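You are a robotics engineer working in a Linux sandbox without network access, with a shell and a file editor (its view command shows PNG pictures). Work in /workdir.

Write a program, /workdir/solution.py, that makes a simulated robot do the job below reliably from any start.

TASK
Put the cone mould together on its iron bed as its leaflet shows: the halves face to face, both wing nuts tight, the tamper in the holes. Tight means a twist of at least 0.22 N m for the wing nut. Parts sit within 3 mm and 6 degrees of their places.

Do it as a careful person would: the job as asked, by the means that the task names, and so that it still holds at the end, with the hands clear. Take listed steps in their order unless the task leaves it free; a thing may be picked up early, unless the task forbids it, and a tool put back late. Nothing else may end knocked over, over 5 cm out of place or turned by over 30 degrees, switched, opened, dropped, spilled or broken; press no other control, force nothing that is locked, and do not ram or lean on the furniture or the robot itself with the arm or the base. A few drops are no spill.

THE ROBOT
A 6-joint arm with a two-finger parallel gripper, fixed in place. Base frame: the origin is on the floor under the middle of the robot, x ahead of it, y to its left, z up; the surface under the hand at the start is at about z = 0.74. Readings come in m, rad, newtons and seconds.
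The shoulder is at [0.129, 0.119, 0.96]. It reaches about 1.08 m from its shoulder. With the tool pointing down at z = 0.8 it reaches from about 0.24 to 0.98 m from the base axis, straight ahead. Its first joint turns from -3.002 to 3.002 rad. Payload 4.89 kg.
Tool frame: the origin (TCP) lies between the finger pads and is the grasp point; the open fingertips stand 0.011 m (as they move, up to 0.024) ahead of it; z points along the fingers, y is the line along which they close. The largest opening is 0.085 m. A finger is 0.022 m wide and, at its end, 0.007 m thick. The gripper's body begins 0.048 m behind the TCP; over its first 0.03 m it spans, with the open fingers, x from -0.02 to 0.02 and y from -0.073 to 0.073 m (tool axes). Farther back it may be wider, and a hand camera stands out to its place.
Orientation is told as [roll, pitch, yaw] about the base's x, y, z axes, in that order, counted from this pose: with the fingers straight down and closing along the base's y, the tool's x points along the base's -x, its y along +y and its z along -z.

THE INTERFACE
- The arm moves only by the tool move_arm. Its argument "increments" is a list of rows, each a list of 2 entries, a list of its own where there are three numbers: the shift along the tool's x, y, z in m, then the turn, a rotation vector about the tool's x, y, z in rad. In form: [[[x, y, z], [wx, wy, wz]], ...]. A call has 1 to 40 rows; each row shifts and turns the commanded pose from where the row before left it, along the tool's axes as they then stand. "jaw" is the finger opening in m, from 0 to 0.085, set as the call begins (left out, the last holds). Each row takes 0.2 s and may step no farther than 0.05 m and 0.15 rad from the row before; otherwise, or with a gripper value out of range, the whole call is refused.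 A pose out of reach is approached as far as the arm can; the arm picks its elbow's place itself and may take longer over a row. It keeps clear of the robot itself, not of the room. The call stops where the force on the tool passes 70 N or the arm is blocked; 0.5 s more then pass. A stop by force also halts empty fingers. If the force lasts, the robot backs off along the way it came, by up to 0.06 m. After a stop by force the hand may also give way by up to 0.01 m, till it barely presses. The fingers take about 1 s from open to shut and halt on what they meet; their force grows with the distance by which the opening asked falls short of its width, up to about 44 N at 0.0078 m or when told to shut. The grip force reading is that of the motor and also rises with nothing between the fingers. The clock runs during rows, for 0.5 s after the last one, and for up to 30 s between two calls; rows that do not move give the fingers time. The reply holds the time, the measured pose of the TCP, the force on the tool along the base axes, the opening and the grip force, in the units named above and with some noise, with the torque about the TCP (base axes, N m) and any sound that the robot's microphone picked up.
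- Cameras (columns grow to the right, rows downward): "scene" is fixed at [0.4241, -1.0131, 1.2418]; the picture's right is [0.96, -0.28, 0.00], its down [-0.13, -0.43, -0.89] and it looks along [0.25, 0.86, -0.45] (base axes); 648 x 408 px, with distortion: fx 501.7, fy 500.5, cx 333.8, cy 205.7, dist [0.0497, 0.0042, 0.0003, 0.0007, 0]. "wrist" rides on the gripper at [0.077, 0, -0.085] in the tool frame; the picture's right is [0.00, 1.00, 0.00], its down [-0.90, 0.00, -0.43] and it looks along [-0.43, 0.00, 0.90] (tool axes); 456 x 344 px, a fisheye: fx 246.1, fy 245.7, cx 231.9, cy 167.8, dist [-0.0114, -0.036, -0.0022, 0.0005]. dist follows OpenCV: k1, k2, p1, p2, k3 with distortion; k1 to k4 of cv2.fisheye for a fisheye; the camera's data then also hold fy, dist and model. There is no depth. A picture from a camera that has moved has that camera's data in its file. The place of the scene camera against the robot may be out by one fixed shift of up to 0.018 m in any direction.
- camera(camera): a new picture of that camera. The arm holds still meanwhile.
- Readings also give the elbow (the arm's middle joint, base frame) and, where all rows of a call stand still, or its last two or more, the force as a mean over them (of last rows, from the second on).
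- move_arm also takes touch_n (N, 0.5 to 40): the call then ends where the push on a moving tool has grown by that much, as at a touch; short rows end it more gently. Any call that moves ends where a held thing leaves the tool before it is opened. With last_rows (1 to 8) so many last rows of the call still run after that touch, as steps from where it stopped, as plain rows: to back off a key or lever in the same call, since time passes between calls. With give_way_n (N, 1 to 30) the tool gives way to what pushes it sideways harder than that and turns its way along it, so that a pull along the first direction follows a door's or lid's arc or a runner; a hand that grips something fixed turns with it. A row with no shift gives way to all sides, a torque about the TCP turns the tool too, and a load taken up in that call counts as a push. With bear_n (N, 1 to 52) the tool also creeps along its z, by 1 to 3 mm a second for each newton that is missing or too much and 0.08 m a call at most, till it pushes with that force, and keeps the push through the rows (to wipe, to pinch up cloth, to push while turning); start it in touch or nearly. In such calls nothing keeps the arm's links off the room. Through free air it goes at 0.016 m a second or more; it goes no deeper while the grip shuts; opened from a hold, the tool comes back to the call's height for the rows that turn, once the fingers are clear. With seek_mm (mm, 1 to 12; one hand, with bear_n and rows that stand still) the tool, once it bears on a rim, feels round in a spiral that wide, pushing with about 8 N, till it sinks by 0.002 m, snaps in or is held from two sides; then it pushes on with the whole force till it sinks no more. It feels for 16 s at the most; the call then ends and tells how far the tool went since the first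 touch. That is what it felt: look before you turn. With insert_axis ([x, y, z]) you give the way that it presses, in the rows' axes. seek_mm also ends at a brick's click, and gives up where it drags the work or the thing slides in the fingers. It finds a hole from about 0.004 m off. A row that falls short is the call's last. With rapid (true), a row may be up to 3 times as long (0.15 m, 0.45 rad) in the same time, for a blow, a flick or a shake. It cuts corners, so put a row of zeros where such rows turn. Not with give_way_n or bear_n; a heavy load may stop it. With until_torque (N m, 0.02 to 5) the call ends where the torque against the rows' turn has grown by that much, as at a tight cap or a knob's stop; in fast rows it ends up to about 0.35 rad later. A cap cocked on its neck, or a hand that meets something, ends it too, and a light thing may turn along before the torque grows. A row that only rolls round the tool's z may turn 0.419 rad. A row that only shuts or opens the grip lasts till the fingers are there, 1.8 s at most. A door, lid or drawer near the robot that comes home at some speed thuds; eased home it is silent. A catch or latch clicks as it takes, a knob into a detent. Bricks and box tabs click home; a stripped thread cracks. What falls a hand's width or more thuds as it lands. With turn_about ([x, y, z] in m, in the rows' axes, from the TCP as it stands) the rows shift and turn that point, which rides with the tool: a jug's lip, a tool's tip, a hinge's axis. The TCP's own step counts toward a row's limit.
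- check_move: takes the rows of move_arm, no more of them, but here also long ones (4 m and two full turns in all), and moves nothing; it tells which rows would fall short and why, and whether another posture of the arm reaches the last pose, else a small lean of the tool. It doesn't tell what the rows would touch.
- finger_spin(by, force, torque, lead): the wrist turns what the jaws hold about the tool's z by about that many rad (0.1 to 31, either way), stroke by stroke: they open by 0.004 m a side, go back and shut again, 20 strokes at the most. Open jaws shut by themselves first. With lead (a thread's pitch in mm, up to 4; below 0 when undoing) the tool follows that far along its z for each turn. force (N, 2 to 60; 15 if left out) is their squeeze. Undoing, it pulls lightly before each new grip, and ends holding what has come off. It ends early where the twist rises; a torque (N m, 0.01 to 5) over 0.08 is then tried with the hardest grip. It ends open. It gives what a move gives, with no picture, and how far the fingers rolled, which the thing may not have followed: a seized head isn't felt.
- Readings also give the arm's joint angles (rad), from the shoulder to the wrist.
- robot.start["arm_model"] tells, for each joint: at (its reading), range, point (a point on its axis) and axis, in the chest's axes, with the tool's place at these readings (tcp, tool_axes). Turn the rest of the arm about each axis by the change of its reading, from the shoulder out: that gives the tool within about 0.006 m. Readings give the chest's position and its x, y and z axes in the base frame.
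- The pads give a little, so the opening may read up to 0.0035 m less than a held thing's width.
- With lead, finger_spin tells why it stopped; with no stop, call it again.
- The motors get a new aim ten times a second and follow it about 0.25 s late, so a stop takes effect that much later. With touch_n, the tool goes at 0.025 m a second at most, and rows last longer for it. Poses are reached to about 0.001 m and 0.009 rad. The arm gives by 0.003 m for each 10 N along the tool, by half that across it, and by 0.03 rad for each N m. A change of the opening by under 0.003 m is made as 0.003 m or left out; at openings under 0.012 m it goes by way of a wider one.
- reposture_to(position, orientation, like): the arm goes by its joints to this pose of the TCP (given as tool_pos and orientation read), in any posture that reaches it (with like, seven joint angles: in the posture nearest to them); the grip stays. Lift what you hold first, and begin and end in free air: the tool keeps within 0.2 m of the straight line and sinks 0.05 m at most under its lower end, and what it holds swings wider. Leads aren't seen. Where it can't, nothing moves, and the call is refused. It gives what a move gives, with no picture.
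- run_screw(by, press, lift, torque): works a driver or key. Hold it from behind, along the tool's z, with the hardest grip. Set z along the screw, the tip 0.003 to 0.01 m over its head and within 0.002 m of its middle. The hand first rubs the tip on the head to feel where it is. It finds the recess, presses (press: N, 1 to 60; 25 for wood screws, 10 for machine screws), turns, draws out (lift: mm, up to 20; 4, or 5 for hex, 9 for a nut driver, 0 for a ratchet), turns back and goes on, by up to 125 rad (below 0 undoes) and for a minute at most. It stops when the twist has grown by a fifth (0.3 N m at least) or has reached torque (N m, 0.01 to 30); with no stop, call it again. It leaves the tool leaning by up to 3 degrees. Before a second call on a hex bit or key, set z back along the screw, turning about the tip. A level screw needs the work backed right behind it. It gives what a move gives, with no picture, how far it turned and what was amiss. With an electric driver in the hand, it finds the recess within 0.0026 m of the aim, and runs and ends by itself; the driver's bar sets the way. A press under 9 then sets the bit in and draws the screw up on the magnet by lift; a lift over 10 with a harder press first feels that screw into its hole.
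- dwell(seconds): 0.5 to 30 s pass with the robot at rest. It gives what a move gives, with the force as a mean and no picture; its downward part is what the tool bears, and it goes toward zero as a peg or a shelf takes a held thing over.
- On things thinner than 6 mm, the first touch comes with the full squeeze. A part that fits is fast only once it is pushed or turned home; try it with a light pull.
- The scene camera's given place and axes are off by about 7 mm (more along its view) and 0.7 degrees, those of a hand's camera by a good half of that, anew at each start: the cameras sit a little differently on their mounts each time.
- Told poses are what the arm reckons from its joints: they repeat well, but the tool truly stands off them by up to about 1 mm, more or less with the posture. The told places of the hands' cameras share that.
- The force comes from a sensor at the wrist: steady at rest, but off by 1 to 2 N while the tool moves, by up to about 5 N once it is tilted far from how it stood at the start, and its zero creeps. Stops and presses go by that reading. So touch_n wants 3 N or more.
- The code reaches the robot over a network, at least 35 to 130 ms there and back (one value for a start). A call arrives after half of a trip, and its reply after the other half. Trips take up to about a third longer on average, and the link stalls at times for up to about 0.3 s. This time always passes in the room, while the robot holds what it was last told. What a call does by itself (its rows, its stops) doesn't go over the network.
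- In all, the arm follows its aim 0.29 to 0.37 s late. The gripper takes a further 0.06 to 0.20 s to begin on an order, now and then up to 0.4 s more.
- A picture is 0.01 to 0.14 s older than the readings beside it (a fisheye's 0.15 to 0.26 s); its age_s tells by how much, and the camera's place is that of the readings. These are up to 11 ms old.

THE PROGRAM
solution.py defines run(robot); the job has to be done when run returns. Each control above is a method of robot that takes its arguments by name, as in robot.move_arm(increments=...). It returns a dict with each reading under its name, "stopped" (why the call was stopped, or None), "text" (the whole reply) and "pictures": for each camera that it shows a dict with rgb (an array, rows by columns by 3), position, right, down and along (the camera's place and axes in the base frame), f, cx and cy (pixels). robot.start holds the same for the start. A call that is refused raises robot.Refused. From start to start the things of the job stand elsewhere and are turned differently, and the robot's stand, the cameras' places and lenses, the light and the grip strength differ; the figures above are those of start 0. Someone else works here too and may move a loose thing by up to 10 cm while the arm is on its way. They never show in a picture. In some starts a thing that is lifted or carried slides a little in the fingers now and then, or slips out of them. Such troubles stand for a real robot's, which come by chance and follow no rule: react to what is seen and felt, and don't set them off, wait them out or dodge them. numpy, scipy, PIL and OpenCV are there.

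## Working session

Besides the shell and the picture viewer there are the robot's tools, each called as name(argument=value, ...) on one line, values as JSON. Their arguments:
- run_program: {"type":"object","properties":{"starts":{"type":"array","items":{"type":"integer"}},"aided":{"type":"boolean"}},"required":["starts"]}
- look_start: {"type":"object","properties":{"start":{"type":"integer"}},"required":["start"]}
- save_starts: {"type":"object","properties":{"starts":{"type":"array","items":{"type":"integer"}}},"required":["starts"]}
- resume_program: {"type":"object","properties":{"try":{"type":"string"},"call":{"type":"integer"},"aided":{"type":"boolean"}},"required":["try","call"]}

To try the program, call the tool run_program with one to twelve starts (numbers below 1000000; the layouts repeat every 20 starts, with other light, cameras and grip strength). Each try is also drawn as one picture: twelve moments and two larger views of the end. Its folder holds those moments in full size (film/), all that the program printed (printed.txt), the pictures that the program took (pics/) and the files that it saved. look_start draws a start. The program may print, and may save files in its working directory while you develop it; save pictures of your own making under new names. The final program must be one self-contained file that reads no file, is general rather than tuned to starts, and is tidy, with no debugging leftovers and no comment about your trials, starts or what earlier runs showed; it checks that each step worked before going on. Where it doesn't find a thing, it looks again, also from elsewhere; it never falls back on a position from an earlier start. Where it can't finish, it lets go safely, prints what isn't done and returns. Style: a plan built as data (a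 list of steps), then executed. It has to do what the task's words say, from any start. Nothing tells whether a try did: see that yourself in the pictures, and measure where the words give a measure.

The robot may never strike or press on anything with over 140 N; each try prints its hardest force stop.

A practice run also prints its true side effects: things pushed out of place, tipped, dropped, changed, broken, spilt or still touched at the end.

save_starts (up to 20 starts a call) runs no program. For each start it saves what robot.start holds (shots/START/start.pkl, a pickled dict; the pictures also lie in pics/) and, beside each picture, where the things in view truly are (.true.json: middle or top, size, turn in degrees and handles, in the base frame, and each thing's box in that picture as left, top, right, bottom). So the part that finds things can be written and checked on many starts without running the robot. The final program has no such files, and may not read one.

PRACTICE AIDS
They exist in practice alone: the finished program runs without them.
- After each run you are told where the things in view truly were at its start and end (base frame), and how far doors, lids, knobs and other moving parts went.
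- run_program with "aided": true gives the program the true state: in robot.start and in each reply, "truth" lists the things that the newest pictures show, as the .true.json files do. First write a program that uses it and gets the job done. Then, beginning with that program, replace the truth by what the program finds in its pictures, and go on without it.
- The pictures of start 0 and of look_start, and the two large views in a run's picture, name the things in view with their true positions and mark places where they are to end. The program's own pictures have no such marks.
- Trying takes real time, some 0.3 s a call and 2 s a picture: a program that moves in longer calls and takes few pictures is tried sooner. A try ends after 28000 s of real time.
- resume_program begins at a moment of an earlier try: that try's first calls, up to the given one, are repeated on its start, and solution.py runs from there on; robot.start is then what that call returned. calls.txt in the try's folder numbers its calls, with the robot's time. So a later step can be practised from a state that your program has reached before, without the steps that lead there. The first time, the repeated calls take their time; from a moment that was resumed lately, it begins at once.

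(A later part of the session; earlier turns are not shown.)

View /workdir/runs/024_start4/film.png

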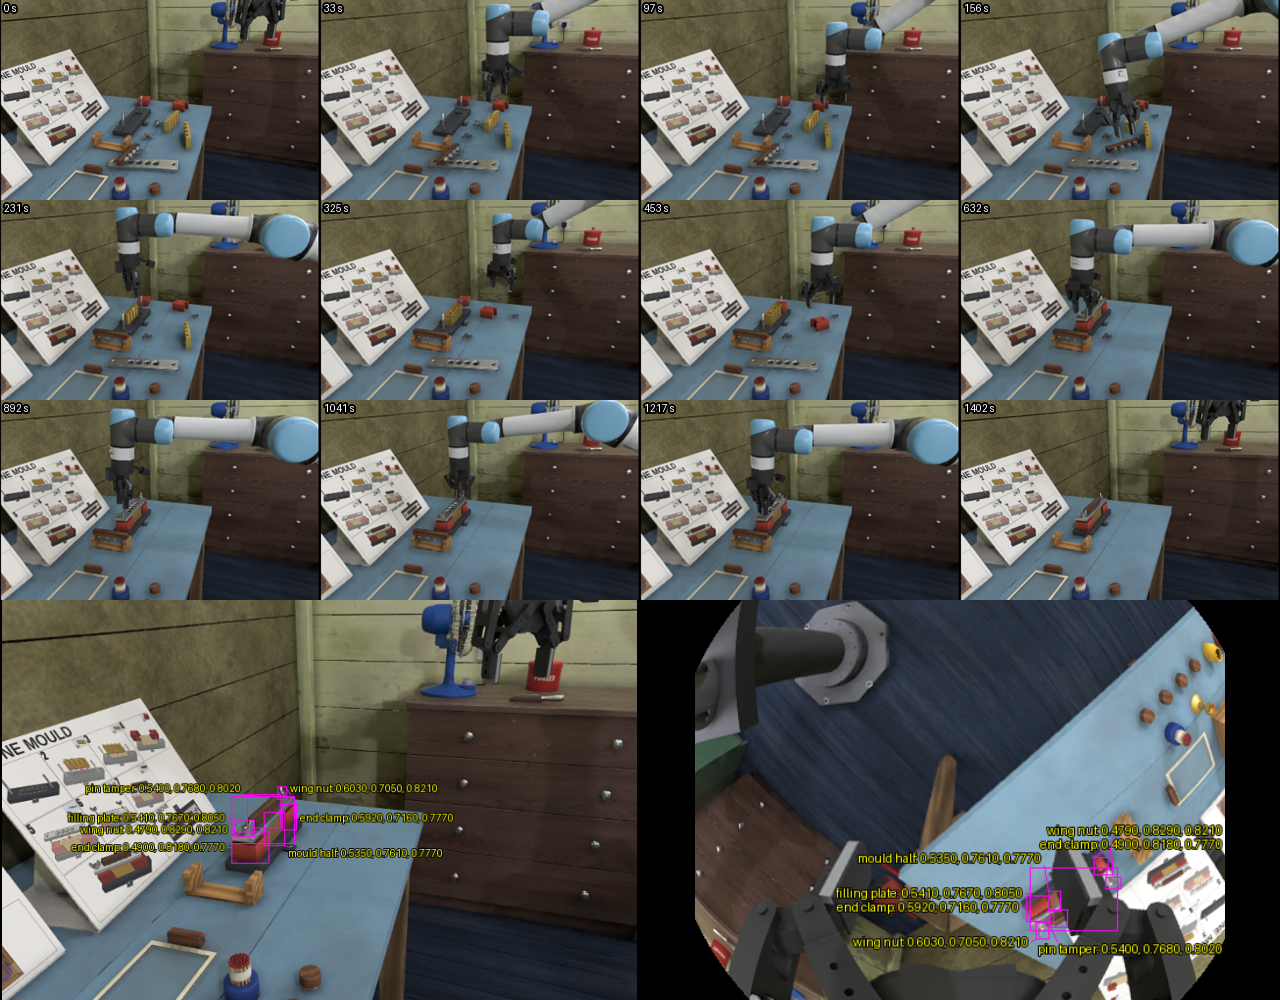

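```bash
cd /workdir; wc -l src/*.py; cat src/j_nuts.py; cat src/k_job.py
```

```text
  217 src/a_geometry.py
  221 src/b_models.py
  228 src/c_vision.py
  149 src/c_wsearch.py
   63 src/d_hand.py
   83 src/e_space.py
   80 src/f_kinds.py
  236 src/g_world.py
  184 src/h_plan.py
  130 src/i_job.py
   99 src/j_nuts.py
  194 src/k_job.py
   47 src/z_run.py
 1931 total


# ------------------------------------------------------------------ turning the nuts

LEAD = 1.25 * MM / (2 * np.pi)
TIGHT = 0.5


class Spanner:
    """Turns a wing nut on its stud with the fingers astride its hub, like a fork, so that the nut is free to sink.

    Rolls are counted from the middle of the last joint's range; angle is the roll at which the pads lie along the wings."""

    ASTRIDE, CLEAR, SWEEP = 0.02, 0.048, 2.6

    def __init__(self, world, nut):
        self.world, self.hand, self.nut, self.turned = world, world.hand, nut, 0.0
        space, wings = world.space(nut), np.r_[nut.pose[:2, 3], TABLE_Z + 0.086]
        across = unit(np.cross(wings - self.hand.arm.points[0], Z))
        for lean in (0, 0.04, -0.04, 0.08, -0.08, 0.12, 0.16):
            frame = shift(*wings) @ turn(across, lean) @ DOWN @ shift(z=0.009 - tip_depth(self.ASTRIDE))
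            self.frame = frame @ turn(Z, -self.hand.arm.solve(frame, True)[0][5])
            if all(space.gap(self.frame @ turn(Z, roll) @ shift(z=back), self.CLEAR) > 2 * MM
                   for roll in np.linspace(-self.SWEEP, self.SWEEP, 15) for back in (0, -0.03)):
                log("spanner", lean) #DEV
                self.angle = self.farthest_back(self.roll_of(nut.pose))
                return
        raise Mishap("the hand has no room to turn the wing nut")

    def __enter__(self):
        """Comes down round the nut, and feels for its hub."""
        hand, tool = self.hand, self.frame @ turn(Z, self.angle)
        self.world.travel(tool @ shift(z=-0.03), self.CLEAR)
        if not hand.move(tool, stride=0.005, touch_n=7):
            raise Mishap("the fingers met something beside the wing nut")
        hand.jaws(0.015)
        hub = hand.opening
        hand.jaws(self.ASTRIDE + 4 * MM, 1)
        self.zero = 0.0
        self.zero = self.twist()
        log("hub", hub * 1000, self.zero, hand.force) #DEV
        if not 0.016 < hub < 0.019:
            hand.jaws(self.CLEAR)
            raise Mishap("the wing nut is not on its stud as it should be")
        return self

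    def __exit__(self, *_):
        self.hand.jaws(self.CLEAR, 1)
        self.hand.move(self.hand.pose @ shift(z=-0.03), stride=0.01, still=1)

    def roll_of(self, pose):
        return heading((inverse(self.frame) @ pose)[:3, 0])

    def farthest_back(self, angle):
        return (angle + self.SWEEP) % np.pi - self.SWEEP

    @staticmethod
    def lost_motion(opening):
        """How far the hand rolls till the pads' edges meet the wings."""
        return np.arctan2(opening / 2, 0.011) - 0.0016 / np.hypot(opening / 2, 0.011)

    def twist(self):
        self.hand.weigh()
        return -np.dot(self.hand.reply["wrist_torque"], self.frame[:3, 2]) - self.zero

    def roll_to(self, roll, stride, opening, **options):
        """Sets the jaws, rolls, and notes how far that has pushed the nut. False if the roll was stopped."""
        by = roll - self.roll_of(self.hand.aim)
        count = int(abs(by) / stride) + 1
        free = self.hand.rows([np.zeros(6)] + [[0, 0, 0, 0, 0, by / count]] * count, jaw=opening, **options)
        pushed = max(0.0, self.roll_of(self.hand.pose) - self.lost_motion(self.hand.opening) - self.angle)
        self.angle, self.turned = self.angle + pushed, self.turned + pushed
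        self.nut.put(self.nut.pose @ turn(Z, -pushed) @ shift(z=-pushed * LEAD))
        return free

    def turn(self, by, stride):
        """Turns the nut down by that angle, stroke by stroke. False where it resists before that."""
        goal, lost = self.turned + by, self.lost_motion(self.ASTRIDE)
        for _ in range(int(by / np.pi) + 3):
            if self.angle + lost > self.SWEEP - 0.4:
                self.angle = self.farthest_back(self.angle)
                self.roll_to(self.angle, 0.4, self.CLEAR)
            end = min(self.SWEEP, self.angle + lost + goal - self.turned)
            free = self.roll_to(end, stride, self.ASTRIDE, until_torque=0.3)
            log("stroke", free, self.turned, self.hand.reply["wrist_torque"], self.hand.force, self.hand.opening * 1000) #DEV
            if not free or end < self.SWEEP:
                return free
        return True

    def tighten(self, by):
        """Turns the nut slowly by that angle at most, and then little by little while it resists. True if it is tight."""
        self.turn(by, 0.04)
        for step in range(12):
            twist = self.twist()
            log("twist", twist, self.turned, self.hand.opening * 1000) #DEV
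            if twist > TIGHT or step > 3 and twist < 0.25:
                break
            self.roll_to(self.roll_of(self.hand.aim) + 0.03, 0.04, self.ASTRIDE)
        return twist > TIGHT


# ------------------------------------------------------------------ the job

@dataclass(frozen=True, eq=False)
class Place:
    """Where a part belongs, in the bed's frame. It is let down from hover above, and let go at entry if that is given."""
    kind: Kind
    pose: np.ndarray
    hover: float
    entry: np.ndarray = None


PLAY = shift(x=-0.7 * MM)
FAR_HALF = Place(HALF, shift(z=POCKET_FLOOR * MM), 0.009, PLAY @ shift(z=POCKET_FLOOR * MM))
NEAR_HALF = Place(HALF, HALF_TURN @ FAR_HALF.pose, 0.009, PLAY @ HALF_TURN @ shift(0, 0.0195, BED_TOP * MM))
RIGHT_CLAMP = Place(CLAMP, shift(STUD_X * MM, 0, BED_TOP * MM), 0.066)
LEFT_CLAMP = Place(CLAMP, HALF_TURN @ RIGHT_CLAMP.pose, 0.066)
ON_STUDS = Place(PLATE, shift(z=MOULD_TOP * MM), 0.026)
LEFT_NUT, RIGHT_NUT = (Place(NUT, shift(x * MM, 0, PLATE_TOP * MM), 0.01, shift(x * MM, 0, 0.0775)) for x in (-STUD_X, STUD_X))
IN_HOLES = Place(TAMPER, shift(z=PLATE_TOP * MM), 0.038)
STACK = [FAR_HALF, NEAR_HALF, RIGHT_CLAMP, LEFT_CLAMP, ON_STUDS]
BOTH_HALVES = grips((0, 0, 30), Y, Z, 32, 6, [0]) + grips((0, 0, 30), Y, Z, 32, 3, (15, -15))
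ON_STUD = np.array([0.001, 0.001, 0.01, 0.001, 0.001, 0.5])


class Job:
    """The steps of the plan. Each checks its own result, and may be begun again after a mishap."""

    def __init__(self, robot):
        self.hand = Hand(robot)
        self.world = World(self.hand)
        self.mover = Mover(self.world)
        self.home, self.seated = self.hand.pose, {}

    def survey(self):
        self.world.survey()

    def lay_out(self):
        """Moves nuts away that the growing mould would hem in, and brings the tamper to where its bar can be gripped."""
        world = self.world
        for part in world.loose():
            if part.kind is NUT and BED.distance(carry(inverse(world.bed.pose), part.cloud)).min() < 0.03:
                self.mover.stage(next_move(world, [part]))
        for part in world.loose():
            for _ in range(4 if part.kind is TAMPER else 0):
                if not any(hold.grip.fine for hold in Planner(world, part).takes()):
                    self.mover.stage(next_move(world, [part]))

    def seat(self, place, part):
        self.seated[place], part.seated = part, True

    def unseat(self, place, reason):
        """The place's part counts as lost, and all that was put on after it as loose."""
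        self.seated[place].lost = True
        for other in STACK[STACK.index(place):] if place in STACK else [place]:
            if other in self.seated:
                self.seated.pop(other).seated = False
        raise Mishap(f"the {place.kind.name} {reason}")

    def confirm(self, *places):
        """Checks by eye that the parts of the places are where they were put, from more sides if they seem not to be."""
        views, middle = [], np.mean([self.seated[place].middle for place in places], 0)
        for azimuths in ((-0.5, 0.5), (-1.4, 0, 1.4)):
            views += self.world.regard(middle, 0.2, azimuths)
            places = [place for place in places if not self.in_place(self.seated[place], views)]
            if not places:
                return
        self.unseat(places[0], "does not sit at its place")

    def in_place(self, part, views):
        fit = Fit(Body(part.shape, part.pose, FREE), views, self.world.bodies(part), 2 * MM)
        log("confirm", part.kind.name, fit.good, fit.edges, fit.colour, difference(inverse(self.world.bed.pose) @ fit.body.pose, inverse(self.world.bed.pose) @ part.pose) * 1000) #DEV
        return fit.good and np.linalg.norm(fit.body.middle - part.middle) < 2.6 * MM and apart(fit.body.pose, part.pose)[1] < 0.09

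    def put_on(self, place, yaws=(0,)):
        """Brings a part of the place's kind there, unless one lies there already."""
        mover, bed = self.mover, self.world.bed.pose
        poses = [bed @ (place.pose if place.entry is None else place.entry) @ turn(Z, yaw) for yaw in yaws]
        for part, pose, twin in itertools.product(self.world.loose(), poses + [bed @ place.pose], place.kind.twins):
            off, askew = apart(part.pose, pose @ twin)
            if part.kind is place.kind and off < 2.5 * MM and askew < 0.09:
                return self.seat(place, part)
        move = mover.fetch(place.kind, poses, place.hover)
        mover.insert(mover.bring(move.give.pose, place.hover), place.hover)
        mover.release(move.give.opening, move.give.pose)
        self.seat(place, move.part)

    def fit(self, place):
        if place not in self.seated:
            self.put_on(place)
        self.confirm(place)

    def pinch_halves(self, opening):
        """Brings the open fingers down on either side of both halves."""
        space = self.world.space()
        tools = [self.world.bed.pose @ grip.pose for grip in BOTH_HALVES]
        tools = [tool for tool in tools if min(space.gap(pose, opening) for pose in (tool, tool @ shift(z=-0.05))) > MM]
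        if not tools:
            raise Mishap("the fingers have no room round the halves")
        tool = min(tools, key=self.hand.arm.strain)
        self.world.travel(tool @ shift(z=-0.05), opening)
        if not self.hand.move(tool, stride=0.005, touch_n=7):
            raise Mishap("the fingers met something beside the halves")
        self.hand.settle(tool)

    def release_halves(self, slide):
        self.hand.jaws(0.044)
        self.hand.move(self.hand.pose @ shift(z=-0.05), stride=0.01)
        for place in (FAR_HALF, NEAR_HALF):
            self.seated[place].put(self.world.bed.pose @ slide @ place.pose)

    def close_halves(self):
        """Sweeps the near half off the rim and against the far one."""
        self.pinch_halves(0.081)
        for opening in (0.066, 0.056, 0.046, 0.038, 0, 0.042, 0):
            self.hand.jaws(opening)
        width = self.hand.opening
        log("halves", width * 1000) #DEV
        self.release_halves(PLAY)
        self.confirm(FAR_HALF, NEAR_HALF)
        if abs(width - 0.032) > 1.5 * MM:
            raise Mishap("the halves do not close")

    def shove_halves(self):
        """Slides both halves up to the right clamp, which makes room for the left one."""
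        hand = self.hand
        self.pinch_halves(0.044)
        hand.jaws(0)
        hand.move(shift(*0.008 * self.world.bed.pose[:3, 0]) @ hand.pose, stride=0.001, touch_n=22)
        log("shoved", carry(inverse(self.world.bed.pose), hand.pose[:3, 3]) * 1000, hand.force, hand.reply["stopped"]) #DEV
        self.release_halves(inverse(PLAY))

    def gauge(self, place):
        """Finds by eye how the place's nut is turned. Gives how far it stands above the plate."""
        nut, plate = self.seated[place], self.seated[ON_STUDS]
        views = self.world.regard(nut.middle, 0.15, (-1.3, 0, 1.3))
        starts = itertools.product((0, 1.05, -1.05), (nut.pose[2, 3], TABLE_Z + 0.074))
        on_stud = self.world.bed.pose @ place.pose
        fit = max(Fit(Body(nut.shape, shift(*on_stud[:2, 3], z) @ turn(Z, heading(nut.pose[:3, 0]) + yaw), ON_STUD),
                      views, self.world.bodies(nut), 3 * MM) for yaw, z in starts)
        under = Fit(Body(plate.shape, plate.pose, ON_STUD), views, self.world.bodies(plate))
        height = (fit.body.pose - under.body.pose)[2, 3] - 9.8 * MM
        log("gauge", fit.edges, fit.colour, height * 1000, inverse(self.world.bed.pose) @ fit.body.pose, "plate", inverse(self.world.bed.pose) @ under.body.pose) #DEV
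        if fit.edges < 0.25 or np.linalg.norm((fit.body.pose - on_stud)[:2, 3]) > 2.5 * MM or height > 0.011:
            self.unseat(place, "is not on its stud")
        nut.put(shift(*on_stud[:2, 3], on_stud[2, 3] + height) @ turn(Z, heading(fit.body.pose[:3, 0])))
        return height

    def screw_on(self, place):
        """Sets a nut on the stud and runs it down to just above the plate, which one nut alone would lever up."""
        if place not in self.seated:
            self.put_on(place, np.arange(6) * np.pi / 6)
        for _ in range(3):
            height = self.gauge(place)
            if height < 2 * MM:
                return
            with Spanner(self.world, self.seated[place]) as spanner:
                spanner.turn((min(height, 7.5 * MM) - MM) / LEAD, 0.4)
        raise Mishap("the wing nut does not run down its stud")

    def tighten_nuts(self):
        """Draws the nuts down in turn, till one that was tight still is after the other has been made so."""
        were_tight = []
        for place in [LEFT_NUT, RIGHT_NUT] * 10:
            nut = self.seated[place]
            height = nut.pose[2, 3] - TABLE_Z - PLATE_TOP * MM
            with Spanner(self.world, nut) as spanner:
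                were_tight.append(spanner.tighten(max(height - 0.3 * MM, 0.3 * MM) / LEAD))
            log("TIGHT", were_tight, spanner.turned) #DEV
            if were_tight[-3:] == [True] * 3 and spanner.turned < 0.07:
                break
        else:
            raise Mishap("the wing nuts do not get tight")
        for place in (LEFT_NUT, RIGHT_NUT):
            if self.gauge(place) > 2 * MM:
                raise Mishap("a wing nut sticks above the plate")

    def withdraw(self):
        self.world.travel(self.home, WIDEST)

    def recover(self):
        """Frees the hand, and finds out what lies where now."""
        self.mover.let_go()
        if self.world.floor is not None:
            self.world.find_lost()
            exposed = [place for place in ([ON_STUDS] if ON_STUDS in self.seated else STACK) if place in self.seated]
            if exposed and LEFT_NUT not in self.seated:
                self.confirm(*exposed)

    def give_up(self):
        for action in (self.mover.let_go, self.withdraw):
            with contextlib.suppress(Mishap, self.hand.robot.Refused):
                action()
```

```bash
cd /workdir; cat src/z_run.py; cat src/d_hand.py; cat dev/build.sh; cat dev/show.sh; cat dev/devhead.py dev/devtail.py
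```

```text
# ------------------------------------------------------------------ the plan

PLAN = [
    ("find the bed and the parts", Job.survey),
    ("lay the nuts and the tamper ready", Job.lay_out),
    ("stand the first half in the bed", Job.fit, FAR_HALF),
    ("stand the second half before it", Job.fit, NEAR_HALF),
    ("close the halves face to face", Job.close_halves),
    ("put on the first end clamp", Job.fit, RIGHT_CLAMP),
    ("slide the halves up to it", Job.shove_halves),
    ("put on the second end clamp", Job.fit, LEFT_CLAMP),
    ("check the halves and the clamps", Job.confirm, FAR_HALF, NEAR_HALF, RIGHT_CLAMP, LEFT_CLAMP),
    ("put on the filling plate", Job.fit, ON_STUDS),
    ("screw on the first wing nut", Job.screw_on, LEFT_NUT),
    ("screw on the second wing nut", Job.screw_on, RIGHT_NUT),
    ("tighten both wing nuts", Job.tighten_nuts),
    ("stand the tamper in the holes", Job.fit, IN_HOLES),
    ("take the hand away", Job.withdraw),
]
TRIES = 7


def run(robot):
    job, index, troubled, mishaps = Job(robot), 0, False, [0] * len(PLAN)
    if FIRST[0]: job, index = restore(job), FIRST[0] #DEV
    while index < len(PLAN):
        words, action, *places = PLAN[index]
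        log("==", index, words, "t", job.hand.reply["time"]); troubled or store(job, index) #DEV
        try:
            if troubled:
                job.recover()
                troubled = False
            action(job, *places)
            index += 1
        except (Mishap, robot.Refused) as mishap:
            print(f"While trying to {words}: {mishap}.")
            log("MISHAP", mishap) #DEV
            mishaps[index] += 1
            undone = [at for at, step in enumerate(PLAN[:index]) if any(place not in job.seated for place in step[2:])]
            troubled, worn_out, index = True, mishaps[index] == TRIES, min(undone, default=index)
            if worn_out:
                job.give_up()
                print("Not done: " + "; ".join(step[0] for step in PLAN[index:]) + ".")
                return
    print("The mould is put together.")


# ------------------------------------------------------------------ moving the hand

class Hand:
    """The arm, the gripper and the wrist camera, driven by poses of the TCP."""

    def __init__(self, robot):
        self.robot, self.arm, self.mount = robot, Arm(robot.start), np.eye(4)
        self.note(robot.start)
        self.aim = self.pose

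    def note(self, reply):
        self.reply, self.opening, self.force = reply, reply["width"], np.array(reply["wrist_force"])
        self.pose = shift(*reply["tool_pos"])
        self.pose[:3, :3] = Rotation.from_euler("xyz", reply["orientation"]).as_matrix() @ DOWN[:3, :3]

    def rows(self, rows, **options):
        """Runs rows of shift and turn in the tool's axes. True if nothing stopped them."""
        for first in range(0, len(rows), 40):
            batch = [[list(map(float, row[:3])), list(map(float, row[3:]))] for row in rows[first:first + 40]]
            self.note(self.robot.move_arm(increments=batch, **options))
            for step, swing in batch:
                self.aim = self.aim @ shift(*step) @ turn(swing)
            off, askew = apart(self.aim, self.pose)
            if self.reply["stopped"] or "bear_n" in options or off > 3 * MM or askew > 0.04:
                self.aim = self.pose
            if self.reply["stopped"]:
                return False
        return True

    def move(self, *poses, stride=0.04, swing=0.13, still=0, **options):
        """Goes through the poses in straight lines. As the joints stick at random, an error is only partly made up for."""
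        rows = []
        at = self.aim = nudged(self.aim, 0.35 * difference(self.pose, self.aim))
        for pose in poses:
            step = difference(pose, at)
            count = int(max(np.linalg.norm(step[:3]) / stride, np.linalg.norm(step[3:]) / swing)) + 1
            for _ in range(count):
                rows.append((step.reshape(2, 3) @ at[:3, :3]).ravel() / count)
                at = nudged(at, step / count)
        return self.rows(rows + [np.zeros(6)] * still, **options)

    def settle(self, pose, back=5 * MM, within=0.35 * MM, tries=4):
        """Comes down to the pose, over again till the joints stick near enough to it."""
        for _ in range(tries):
            self.move(shift(z=back) @ pose, pose, stride=0.005, still=2)
            if np.linalg.norm((self.pose - pose)[:2, 3]) < within:
                break

    def jaws(self, opening, wait=2):
        """Sets the opening and waits for the fingers; a grip that shifts may cut the wait short."""
        for _ in range(3):
            if self.rows([np.zeros(6)] * wait, jaw=float(np.clip(opening, 0, WIDEST))):
                break

    def weigh(self):
        """The mean force on the tool at rest."""
        self.note(self.robot.dwell(seconds=0.5))
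        return self.force

    def look(self):
        return View(self.robot.camera(camera="wrist")["pictures"]["wrist"], self.pose, self.opening, self.mount)
#!/bin/bash
# build.sh [extra.py ...] : development build;  RUN=dir STEP=n resumes from a stored state
cd /workdir; cat src/[a-z]_*.py dev/devhead.py > solution.py
if [ -n "$RUN" ]; then python - <<EOP
import pickle,zlib,base64,glob
n,S=pickle.load(open(glob.glob('/workdir/runs/$RUN*/state$STEP.pkl')[0],'rb')); print('call',n)
open('/workdir/solution.py','a').write('\nFIRST[0]=$STEP; COUNT[0]=%d; STATE[0]=%r\n'%(n,base64.b85encode(zlib.compress(pickle.dumps(S)))))
EOP
fi
cat "$@" dev/devtail.py >> solution.py </dev/null; python -c "import solution"
#!/bin/bash
# show.sh RUNPREFIX [grep pattern] : short view of a log
for d in /workdir/runs/$1*; do echo "#### $d"; sed 's/stopped in row[^;]*;.*/S/; s/stopped in row.*/S/' $d/log.txt | grep -E "${2:-.}" | cut -c1-${3:-190}; done


def log(*items):
    def text(item):
        if isinstance(item, np.ndarray) and item.shape == (4, 4):
            return "(%s|%s)" % (" ".join("%.1f" % v for v in item[:3, 3] * 1000), " ".join("%.1f" % v for v in np.degrees(Rotation.from_matrix(item[:3, :3]).as_euler("xyz"))))
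        if isinstance(item, (list, tuple, np.ndarray)):
            return "[" + " ".join(map(text, item)) + "]"
        return "%.2f" % item if isinstance(item, (float, np.floating)) else str(item)
    LINES.append(" ".join(map(text, items)))
    if LOUD: print(LINES[-1], flush=True)
    else: open("log.txt", "a").write("%d %s\n" % (COUNT[0], LINES[-1]))


LINES, LOUD, COUNT = [], False, [0]
FIRST, STATE = [0], [None]
import pickle, base64, zlib, traceback, time as _time


def pack(job):
    W = job.world
    index = lambda p: W.parts.index(p)
    names = {id(v): k for k, v in globals().items() if isinstance(v, Place)}
    return dict(mount=job.hand.mount, bed=W.bed and W.bed.pose, rest=W.rest and W.rest.pose, leaflets=[l.pose for l in W.leaflets],
                strays=np.float32(W.strays), floor=W.floor if W.floor is None else np.float32(W.floor), room=W.floor_room if W.floor is None else np.float32(W.floor_room),
                parts=[(p.pose, p.lost, p.seated) for p in W.parts], seated={names[id(k)]: index(p) for k, p in job.seated.items()},
                extra=getattr(job, "extra", None))


def store(job, index):
    if not LOUD: pickle.dump((COUNT[0], pack(job)), open("state%d.pkl" % index, "wb"))


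def restore(job):
    S = pickle.loads(zlib.decompress(base64.b85decode(STATE[0]))); W = job.world
    job.hand.mount[:] = S["mount"]; W.bed = Body(BED, S["bed"], FLAT); W.rest = Body(REST, S["rest"], FLAT); W.leaflets = [Body(LEAFLET, T, FLAT) for T in S["leaflets"]]
    W.strays, W.floor, W.floor_room = np.float64(S["strays"]), np.float64(S["floor"]), np.float64(S["room"])
    for p, (T, lost, seated) in zip(W.parts, S["parts"]): p.put(T); p.lost, p.seated = lost, seated
    job.seated = {globals()[k]: W.parts[i] for k, i in S["seated"].items()}
    return job


class Recorder:
    def __init__(self, robot):
        self.robot, self.start, self.Refused, self.calls = robot, robot.start, robot.Refused, []

    def __getattr__(self, name):
        def call(**args):
            reply = getattr(self.robot, name)(**args); COUNT[0] += 1
            kept = dict(reply); kept["pictures"] = {k: dict(p, rgb=cv2.imencode(".png", p["rgb"])[1]) for k, p in reply.get("pictures", {}).items()} if name == "camera" else {}
            self.calls.append((name, args, kept))
            if reply.get("stopped") and not args.get("touch_n") and not args.get("until_torque"): log("STOP", name, reply["stopped"])
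            for line in reply.get("text", "").split("\n"):
                if "hear" in line or "sound" in line or "short" in line: log("TEXT", line[:200])
            return reply
        return call


class Replay:
    def __init__(self, path):
        self.start, self.calls = pickle.load(open(path, "rb")); self.at = 0; self.Refused = ValueError

    def __getattr__(self, name):
        def call(**args):
            was, _, reply = self.calls[self.at]; self.at += 1; COUNT[0] = self.at
            assert was == name, (self.at, was, name)
            return dict(reply, pictures={k: dict(p, rgb=cv2.imdecode(p["rgb"], -1)) for k, p in reply["pictures"].items()})
        return call


_run = run


def run(robot):
    rec = Recorder(robot); t0 = _time.process_time()
    try:
        _run(rec)
    except Exception:
        print(traceback.format_exc()[-900:])
    finally:
        print("calls", COUNT[0], "cpu %.0f" % (_time.process_time() - t0))
        pickle.dump((rec.start, rec.calls), open("rec.pkl", "wb"))
```

```bash
cd /workdir; cat src/a_geometry.py src/b_models.py
```

```text
import contextlib
import functools
import itertools
from dataclasses import dataclass, field

import cv2
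import numpy as np
from scipy import ndimage
from scipy.spatial import cKDTree
from scipy.spatial.transform import Rotation

MM = 0.001
X, Y, Z = np.eye(3)


# ------------------------------------------------------------------ poses (4 x 4 matrices)

def shift(x=0.0, y=0.0, z=0.0):
    pose = np.eye(4)
    pose[:3, 3] = x, y, z
    return pose


def turn(axis, angle=1.0):
    pose = np.eye(4)
    pose[:3, :3] = cv2.Rodrigues(np.asarray(axis, float) * angle)[0]
    return pose


def inverse(pose):
    back = np.eye(4)
    back[:3, :3] = pose[:3, :3].T
    back[:3, 3] = -pose[:3, :3].T @ pose[:3, 3]
    return back


def carry(pose, points):
    return np.asarray(points) @ pose[:3, :3].T + pose[:3, 3]


def rotation_vector(matrix):
    return Rotation.from_matrix(matrix[:3, :3]).as_rotvec()


def nudged(pose, step):
    """The pose shifted by step[:3] and turned about its own origin by step[3:], in outer axes."""
    new = turn(step[3:]) @ pose
    new[:3, 3] = pose[:3, 3] + step[:3]
    return new


def difference(pose, other):
    """The step that nudges other onto pose."""
    return np.r_[pose[:3, 3] - other[:3, 3], rotation_vector(pose[:3, :3] @ other[:3, :3].T)]


def apart(pose, other):
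    step = difference(pose, other)
    return np.linalg.norm(step[:3]), np.linalg.norm(step[3:])


def unit(vectors):
    return vectors / (np.linalg.norm(vectors, axis=-1, keepdims=True) + 1e-12)


def heading(vector):
    return np.arctan2(vector[1], vector[0])


# ------------------------------------------------------------------ shapes (drawn in mm, kept in m)

def rectangle(x0, x1, y0, y1):
    return np.array([(x0, y0), (x1, y0), (x1, y1), (x0, y1)], float)


def arc(x, y, radius, start=0.0, end=2 * np.pi, count=17):
    angles = np.linspace(start, end, count)
    return np.c_[x + radius * np.cos(angles), y + radius * np.sin(angles)]


def level(outline, z):
    return np.c_[outline, np.full(len(outline), z)]


class Shape:
    """A rigid thing: convex solids that hide and collide, edges that show, and a coloured skin."""

    SIDES = 14

    def __init__(self, spacing=2.0):
        self.spacing = spacing
        self.planes = np.zeros((0, self.SIDES, 4))
        self.corners, self.paints = [], []
        self.points, self.tangents = np.zeros((0, 3)), np.zeros((0, 3))
        self.rounds, self.bores = [], []
        self.skin, self.normals, self.colours = np.zeros((0, 3)), np.zeros((0, 3)), np.zeros(0, int)

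    def line(self, path, closed=False, pose=np.eye(4)):
        path = carry(pose, np.array(path, float))
        for a, b in zip(path, np.roll(path, -1, 0) if closed else path[1:]):
            count = max(1, int(round(np.linalg.norm(b - a) / self.spacing)))
            places = a + np.outer((np.arange(count) + 0.5) / count, b - a)
            self.points = np.vstack([self.points, places * MM])
            self.tangents = np.vstack([self.tangents, np.tile(unit(b - a), (count, 1))])

    def ring(self, x, y, radius, z, start=0.0, end=2 * np.pi):
        count = max(6, int(round(radius * abs(end - start) / self.spacing * 1.5)))
        angles = start + (end - start) * (np.arange(count) + 0.5) / count
        across = np.c_[np.cos(angles), np.sin(angles), np.zeros(count)]
        self.points = np.vstack([self.points, ([x, y, z] + radius * across) * MM])
        self.tangents = np.vstack([self.tangents, np.cross(Z, across)])

    def frame(self, outline, z0, z1, pose=np.eye(4)):
        """All edges of a prism."""
        self.line(level(outline, z0), True, pose)
        self.line(level(outline, z1), True, pose)
        for x, y in outline:
            self.line([(x, y, z0), (x, y, z1)], False, pose)

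    def solid(self, outline, z0, z1, colour, pose=np.eye(4)):
        """A prism over a convex, counter-clockwise outline. Without a colour it has no skin."""
        after = np.roll(outline, -1, 0)
        outward = level(unit((after - outline)[:, ::-1] * [1, -1]), 0.0)
        normals = np.vstack([outward, Z, -Z]) @ pose[:3, :3].T
        anchors = carry(pose, np.vstack([level(outline, z0), (0, 0, z1), (0, 0, z0)])) * MM
        planes = np.c_[normals, -np.sum(normals * anchors, 1)]
        self.planes = np.vstack([self.planes, [planes[np.arange(self.SIDES) % len(planes)]]])
        self.corners.append(carry(pose, np.vstack([level(outline, z0), level(outline, z1)])) * MM)
        self.paints.append(colour)
        if colour is None:
            return

        def spread(low, high):
            count = max(1, int(round((high - low) / (2 * self.spacing))))
            return low + (high - low) * (np.arange(count) + 0.5) / count

        grid = np.array(list(itertools.product(*map(spread, outline.min(0), outline.max(0)))))
        grid = grid[np.all(np.einsum("pij,ij->pi", grid[:, None] - outline, outward[:, :2]) < 0, 1)]
        faces = [(level(grid, z1), Z), (level(grid, z0), -Z)]
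        for a, b, normal in zip(outline, after, outward):
            run = a + np.outer(spread(0, np.linalg.norm(b - a)), unit(b - a))
            faces += [(level(run, z), normal) for z in spread(z0, z1)]
        for places, normal in faces:
            self.skin = np.vstack([self.skin, carry(pose, places) * MM])
            self.normals = np.vstack([self.normals, np.tile(pose[:3, :3] @ normal, (len(places), 1))])
            self.colours = np.r_[self.colours, [colour] * len(places)].astype(int)
        outside = self.distance(self.skin + 0.1 * MM * self.normals) > 0
        self.skin, self.normals, self.colours = (a[outside] for a in (self.skin, self.normals, self.colours))

    def block(self, outline, z0, z1, colour, pose=np.eye(4)):
        self.solid(outline, z0, z1, colour, pose)
        self.frame(outline, z0, z1, pose)

    def rod(self, x, y, radius, z0, z1, colour, rims=(), top_radius=None):
        """A cylinder or cone along z, whose outline depends on where it is seen from."""
        top_radius = radius if top_radius is None else top_radius
        self.solid(arc(x, y, min(radius, top_radius), count=13)[:-1], z0, z1, colour)
        count = max(2, int(round((z1 - z0) / self.spacing)))
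        for share in (np.arange(count) + 0.5) / count:
            self.rounds.append(np.array([x, y, z0 + share * (z1 - z0), radius + share * (top_radius - radius)]) * MM)
        for z in rims:
            self.ring(x, y, radius if z == z0 else top_radius, z)

    def bore(self, x, radius, z0, z1):
        """A hole along z."""
        self.bores.append((x, radius))
        self.ring(x, 0, radius, z0)
        self.ring(x, 0, radius, z1)
        metal = np.hypot(self.skin[:, 0] - x * MM, self.skin[:, 1]) > (radius + 1) * MM
        self.skin, self.normals, self.colours = self.skin[metal], self.normals[metal], self.colours[metal]

    def middle(self):
        return self.skin.mean(0)

    def cloud(self):
        return np.vstack([self.skin, self.points])

    def radius(self):
        return np.linalg.norm(self.cloud - self.middle, axis=1).max()

    def lowest(self, pose, solids=slice(None)):
        return carry(pose, np.vstack(self.corners[solids]))[:, 2].min()

    def standing(self, pose):
        """The pose raised or lowered till the shape touches z = 0."""
        return shift(z=-self.lowest(pose)) @ pose

    def distance(self, points):
        """Distance from the nearest solid, negative inside and too small near corners."""
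        heights = points @ self.planes[..., :3].reshape(-1, 3).T + self.planes[..., 3].ravel()
        walls = [radius * MM - np.hypot(points[:, 0] - x * MM, points[:, 1]) for x, radius in self.bores]
        return np.max([heights.reshape(len(points), len(self.planes), self.SIDES).max(2).min(1), *walls], 0)

    def hides(self, eye, points, grown=-0.25 * MM):
        """Which points lie behind a solid, seen from the eye."""
        normals, offsets = self.planes[..., :3], self.planes[..., 3] - grown
        start = normals @ eye + offsets
        rate = ((points - eye) @ normals.reshape(-1, 3).T).reshape(len(points), *start.shape)
        crossing = -start / np.where(np.abs(rate) < 1e-12, 1e-12, rate)
        enter = np.where(rate < 0, crossing, 0.0).max(2)
        leave = np.where(rate >= 0, crossing, 1.0).min(2)
        return np.any((enter > 0) & (enter < np.minimum(leave, 1.0)), 1)

    def edges(self, eye):
        """Edge points and their tangents, with the outlines of the rods as the eye sees them."""
        if not self.rounds:
            return self.points, self.tangents
        centres, radii = np.array(self.rounds)[:, :3], np.array(self.rounds)[:, 3:]
        toward = (eye - centres) * [1, 1, 0]
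        near = np.clip(radii / (np.linalg.norm(toward, axis=1, keepdims=True) + 1e-9), 0, 1)
        toward = unit(toward)
        sides = [centres + radii * (near * toward + sign * np.sqrt(1 - near ** 2) * np.cross(Z, toward))
                 for sign in (1, -1)]
        return np.vstack([self.points] + sides), np.vstack([self.tangents, np.tile(Z, (2 * len(centres), 1))])


# ------------------------------------------------------------------ the things of the job

TABLE, RED, BRASS, WALNUT, PINE, IRON, STEEL = range(7)
HOLES = (-37.5, -12.5, 12.5, 37.5)
STUD_X, STUD_TOP = 88.0, 83.5
POCKET_FLOOR, BED_TOP, MOULD_TOP, PLATE_TOP, REST_TOP = 14.0, 20.0, 60.0, 70.0, 42.5
HALF_TURN = turn(Z, np.pi)
SIDEWAYS = np.array([[0, 0, 1, 0], [1, 0, 0, 0], [0, 1, 0, 0], [0, 0, 0, 1.0]])
TABLE_Z = 0.74


def bed_shape():
    """Origin on the table under its middle, x along it."""
    shape = Shape(3.0)
    outline = rectangle(-107.7, 107.7, -35.7, 35.7)
    shape.solid(outline, 0, POCKET_FLOOR, IRON)
    for side in (np.eye(4), HALF_TURN):
        shape.solid(rectangle(58, 107.7, -35.7, 35.7), 0, BED_TOP - 0.5, IRON, side)
        shape.solid(rectangle(-58, 58, 18, 35.7), 0, BED_TOP - 0.5, IRON, side)
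        shape.solid(rectangle(-12, 12, 35.7, 58), 0, 4.2, IRON, side)
        shape.solid(rectangle(-4, 4, 44, 52), 4.2, 7, STEEL, side)
        shape.line(level([(-12, 36), (-12, 58), (12, 58), (12, 36)], 4.2), False, side)
    shape.line(level(rectangle(-107.9, 107.9, -35.9, 35.9), 0.7), True)
    shape.line(level(rectangle(-107.8, 107.8, -35.8, 35.8), BED_TOP - 0.7), True)
    shape.line(level(rectangle(-58, 58, -18, 18), BED_TOP - 0.2), True)
    for x in (-STUD_X, STUD_X):
        shape.rod(x, 0, 3.9, BED_TOP, MOULD_TOP, IRON)
        shape.rod(x, 0, 4.0, MOULD_TOP, STUD_TOP - 1, STEEL)
        shape.ring(x, 0, 3.2, STUD_TOP)
    return shape


def rest_shape():
    """The tamper's wooden rest: two posts on a sole."""
    shape = Shape()
    shape.block(rectangle(-50.2, 50.2, -19.8, 19.8), 0, 4.5, PINE)
    for side in (np.eye(4), HALF_TURN):
        shape.block(rectangle(50.2, 61.7, -19.8, 19.8), 0, REST_TOP, PINE, side)
    return shape


def leaflet_shape():
    """Origin in the middle of its front foot, by whose white margin it is found; the board leans back along y."""
    shape = Shape(4.0)
    shape.solid(rectangle(-210, 210, 0, 14), 0, 8, STEEL)
    shape.solid(np.array([(0, 0), (193, 0), (120, 265.0)]), -210, 210, None, SIDEWAYS)
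    shape.line([(-210, 0, 1), (210, 0, 1), (210, 120, 265), (-210, 120, 265)], True)
    return shape


def half_shape():
    """Origin at the foot of the grooved face, y into the metal."""
    shape = Shape()
    outline = rectangle(-56, 56, 0, 16)
    shape.solid(outline, 0, 46, BRASS)
    shape.line(level(outline, 0), True)
    shape.line(level([(-56, 0), (-56, 16), (56, 16), (56, 0)], 46))
    for x, y in outline:
        shape.line([(x, y, 0), (x, y, 46)])
    lands = [-56] + [x + side for x in HOLES for side in (-9, 9)] + [56]
    for start, end in zip(lands[::2], lands[1::2]):
        shape.line([(start, 0, 46), (end, 0, 46)])
    for x in HOLES:
        shape.bores.append((x, 9))
        shape.ring(x, 0, 9, 46, 0, np.pi)
        shape.line([(x - 9, 0, 46), (x - 1, 0, 6)])
        shape.line([(x + 9, 0, 46), (x + 1, 0, 6)])
    return shape


def clamp_shape():
    """Origin at the foot of its hole; the jaws point along -x."""
    shape = Shape()
    shape.solid(rectangle(-31.7, 12.5, -23.8, 23.8), 0, 34, RED)
    shape.solid(rectangle(-43.6, -31.7, 16.5, 23.8), 0, 34, RED)
    shape.solid(rectangle(-43.6, -31.7, -23.8, -16.5), 0, 34, RED)
    shape.frame(np.array([(12.5, -23.8), (12.5, 23.8), (-43.6, 23.8), (-43.6, 16.5), (-31.7, 16.5),
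                          (-31.7, -16.5), (-43.6, -16.5), (-43.6, -23.8)]), 0.2, 33.8)
    shape.bore(0, 4.3, 0, 34)
    return shape


def plate_shape():
    """Origin in the middle of its underside."""
    shape = Shape()
    outline = rectangle(-101.7, 101.7, -20.9, 20.9)
    shape.solid(outline, 0, 9.7, STEEL)
    shape.frame(outline, 0.3, 9.5)
    for x, radius in [(-STUD_X, 4.5), (STUD_X, 4.5)] + [(x, 9.5) for x in HOLES]:
        shape.bore(x, radius, 0, 9.7)
    return shape


def nut_shape():
    """Origin in the middle of its seat, wings along x."""
    shape = Shape(1.2)
    shape.rod(0, 0, 8.3, 0, 11.2, STEEL, rims=(0, 11.2), top_radius=7.9)
    wing = np.array([(8.1, 2.6), (16.1, 5.3), (19.5, 17.8), (18.6, 20.3), (15.7, 21.7), (13.1, 21.5),
                     (11.0, 19.9), (6.4, 11.1)])
    for side in (np.eye(4), HALF_TURN):
        upright = side @ turn(X, np.pi / 2)
        shape.solid(wing, -1.6, 1.6, STEEL, upright)
        for z in (-1.5, 1.5):
            shape.line(level(wing, z), False, upright)
    shape.bore(0, 4.0, 0, 11.2)
    return shape


def tamper_shape():
    """Origin in the middle of the bar's underside; the pins point along -z."""
    shape = Shape()
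    shape.solid(rectangle(-60.7, 60.7, -8.5, 8.5), 0, 17.7, WALNUT)
    shape.frame(rectangle(-60.7, 60.7, -8.3, 8.3), 0.3, 17.5)
    for x in HOLES:
        shape.rod(x, 0, 8.6, -9, 0, STEEL, rims=(-9,))
        shape.rod(x, 0, 0.9, -34, -9, STEEL, rims=(-34,), top_radius=1.6)
    return shape


# ------------------------------------------------------------------ the hand

CAMERA = np.array([[0, -0.9026, -0.4305, 0.077], [1, 0, 0, 0], [0, -0.4305, 0.9026, -0.0845], [0, 0, 0, 1]])
DOWN = turn(Y, np.pi)
WIDEST = 0.085
FINGERS, BULK = slice(4), slice(4, None)


def tip_depth(opening):
    """How far the fingertips stand ahead of the TCP; they swing on links."""
    return np.sqrt(0.0575 ** 2 - (opening / 2 - 0.0057) ** 2) - 0.033


@functools.lru_cache(maxsize=None)
def hand_shape(opening_mm):
    """Fingers, body, camera and wrist in the tool frame. Only the pads have edges."""
    shape = Shape(2.0)
    inner, tip = opening_mm / 2, tip_depth(opening_mm * MM) / MM
    swing = 0.8 * (1 - opening_mm / 85) - 0.13
    elbow = 30.6 + 31.8 * np.cos(swing), -83.5 + 31.8 * np.sin(swing)
    links = np.float32([(inner + 1, tip - 39), (inner + 14, tip - 38), (inner + 32, tip - 47),
                        (elbow[0] + 8, elbow[1] + 4), (elbow[0] + 6, -97), (7, -97), (7, -75)])
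    links = cv2.convexHull(links)[:, 0].astype(float)
    for side in (np.eye(4), HALF_TURN):
        shape.solid(rectangle(-11, 11, inner, inner + 6.7), tip - 37.4, tip, None, side)
        shape.solid(rectangle(-7.5, 7.5, inner + 6.7, inner + 13.5), tip - 40, tip - 5, None, side)
    for side in (np.eye(4), HALF_TURN):
        shape.solid(links, -19.5, 19.5, None, side @ SIDEWAYS)
    shape.solid(rectangle(-20, 20, -25, 25), -80, -65, None)
    shape.solid(arc(0, 0, 40, count=13)[:-1], -150, -78, None)
    shape.solid(arc(0, 0, 48, count=13)[:-1], -300, -150, None)
    shape.solid(rectangle(-59, -30, -18, 18), -135, -78, None)
    shape.solid(rectangle(-14, 14, -14, 14), -26, 0, None, shift(*CAMERA[:3, 3] * (1 / MM - 1)) @ CAMERA)
    shape.solid(rectangle(30, 80, -6, 6), -125, -95, None)
    return shape


def pads_shape(opening):
    """The edges of the finger pads that the wrist camera sees sharply."""
    shape = Shape(1.5)
    inner, tip = opening / MM / 2 + 0.2, tip_depth(opening) / MM + 0.3
    for side in (1, -1):
        near, far = side * inner, side * (inner + 6.6)
        shape.line([(11, far, tip - 5), (11, far, tip - 35)])
        shape.line([(11, far, tip - 37.3), (11, near, tip - 37.3)])
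        shape.line([(-11, near, tip - 5), (-11, near, tip - 35)])
        shape.line([(-7, near, tip), (7, near, tip)])
    return shape


class Arm:
    """Closed-form kinematics, for the posture that the arm starts in."""

    def __init__(self, start):
        model = start["arm_model"]
        used = [0, 1, 3, 4, 5, 6]
        self.zero = np.array(model["at"])[used]
        self.limits = np.array(model["range"])[used]
        self.points = np.array(model["point"])[used] + start["chest position"]
        self.axes = unit(np.array(model["axis"])[used])
        self.home = np.eye(4)
        self.home[:3, :3] = Rotation.from_matrix(np.transpose(model["tool_axes"])).as_matrix()
        self.home[:3, 3] = np.array(model["tcp"]) + start["chest position"]
        wrist = self.points[4] + self.axes[4] * ((self.points[5] - self.points[4]) @ self.axes[4])
        self.offset = (wrist - self.points[0]) @ self.axes[1]
        self.upper, self.fore, self.link = np.linalg.norm(
            np.cross(np.diff([*self.points[1:4], wrist], axis=0), self.axes[1]), axis=1)
        self.tool_length = np.linalg.norm(self.home[:3, 3] - wrist)

    def forward(self, joints):
        pose = np.eye(4)
        for point, axis, angle in zip(self.points, self.axes, joints - self.zero):
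            pose = pose @ shift(*point) @ turn(axis, angle) @ shift(*-point)
        return pose @ self.home

    def solve(self, pose, anyhow=False):
        """Joint angles and the places of the wrist's joints for a pose, or None where it is not well within reach."""
        along = pose[:3, 2]
        wrist = pose[:3, 3] - self.tool_length * along - self.points[0]
        pan = heading(wrist) - np.arcsin(min(1.0, self.offset / np.hypot(*wrist[:2])))
        out, side = np.array([np.cos(pan), np.sin(pan), 0]), np.array([-np.sin(pan), np.cos(pan), 0])
        link = unit(np.cross(along, side))
        first = wrist - self.link * link
        span = np.hypot(first @ out, first[2])
        cosine = (span ** 2 - self.upper ** 2 - self.fore ** 2) / (2 * self.upper * self.fore)
        bend = np.arccos(np.clip(cosine, -1, 1))
        lift = np.arctan2(first @ out, first[2]) - np.arctan2(self.fore * np.sin(bend),
                                                                self.upper + self.fore * np.cos(bend))
        pitch = np.arctan2(-link[2], link @ out)
        roll = np.arctan2(pose[:3, 0] @ np.cross(along, -link), -pose[:3, 0] @ link)
        joints = np.array([pan, lift, bend, lift + bend - pitch, np.arccos(along @ side), roll])
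        within = np.all((joints > self.limits[:, 0] + 0.1) & (joints < self.limits[:, 1] - 0.1))
        if anyhow or within and abs(along @ side) < 0.93:
            return joints, self.points[0] + np.array([wrist, first, first - 0.127 * side])
        return None

    def strain(self, pose):
        """Grows as the tool leans, the arm stretches and the last joint nears its stop."""
        bend, roll = self.solve(pose, True)[0][[2, 5]]
        return 2 * (1 + pose[2, 2]) + 3 * max(0.0, 0.5 - bend) + max(0.0, abs(roll) - 2.4)
```

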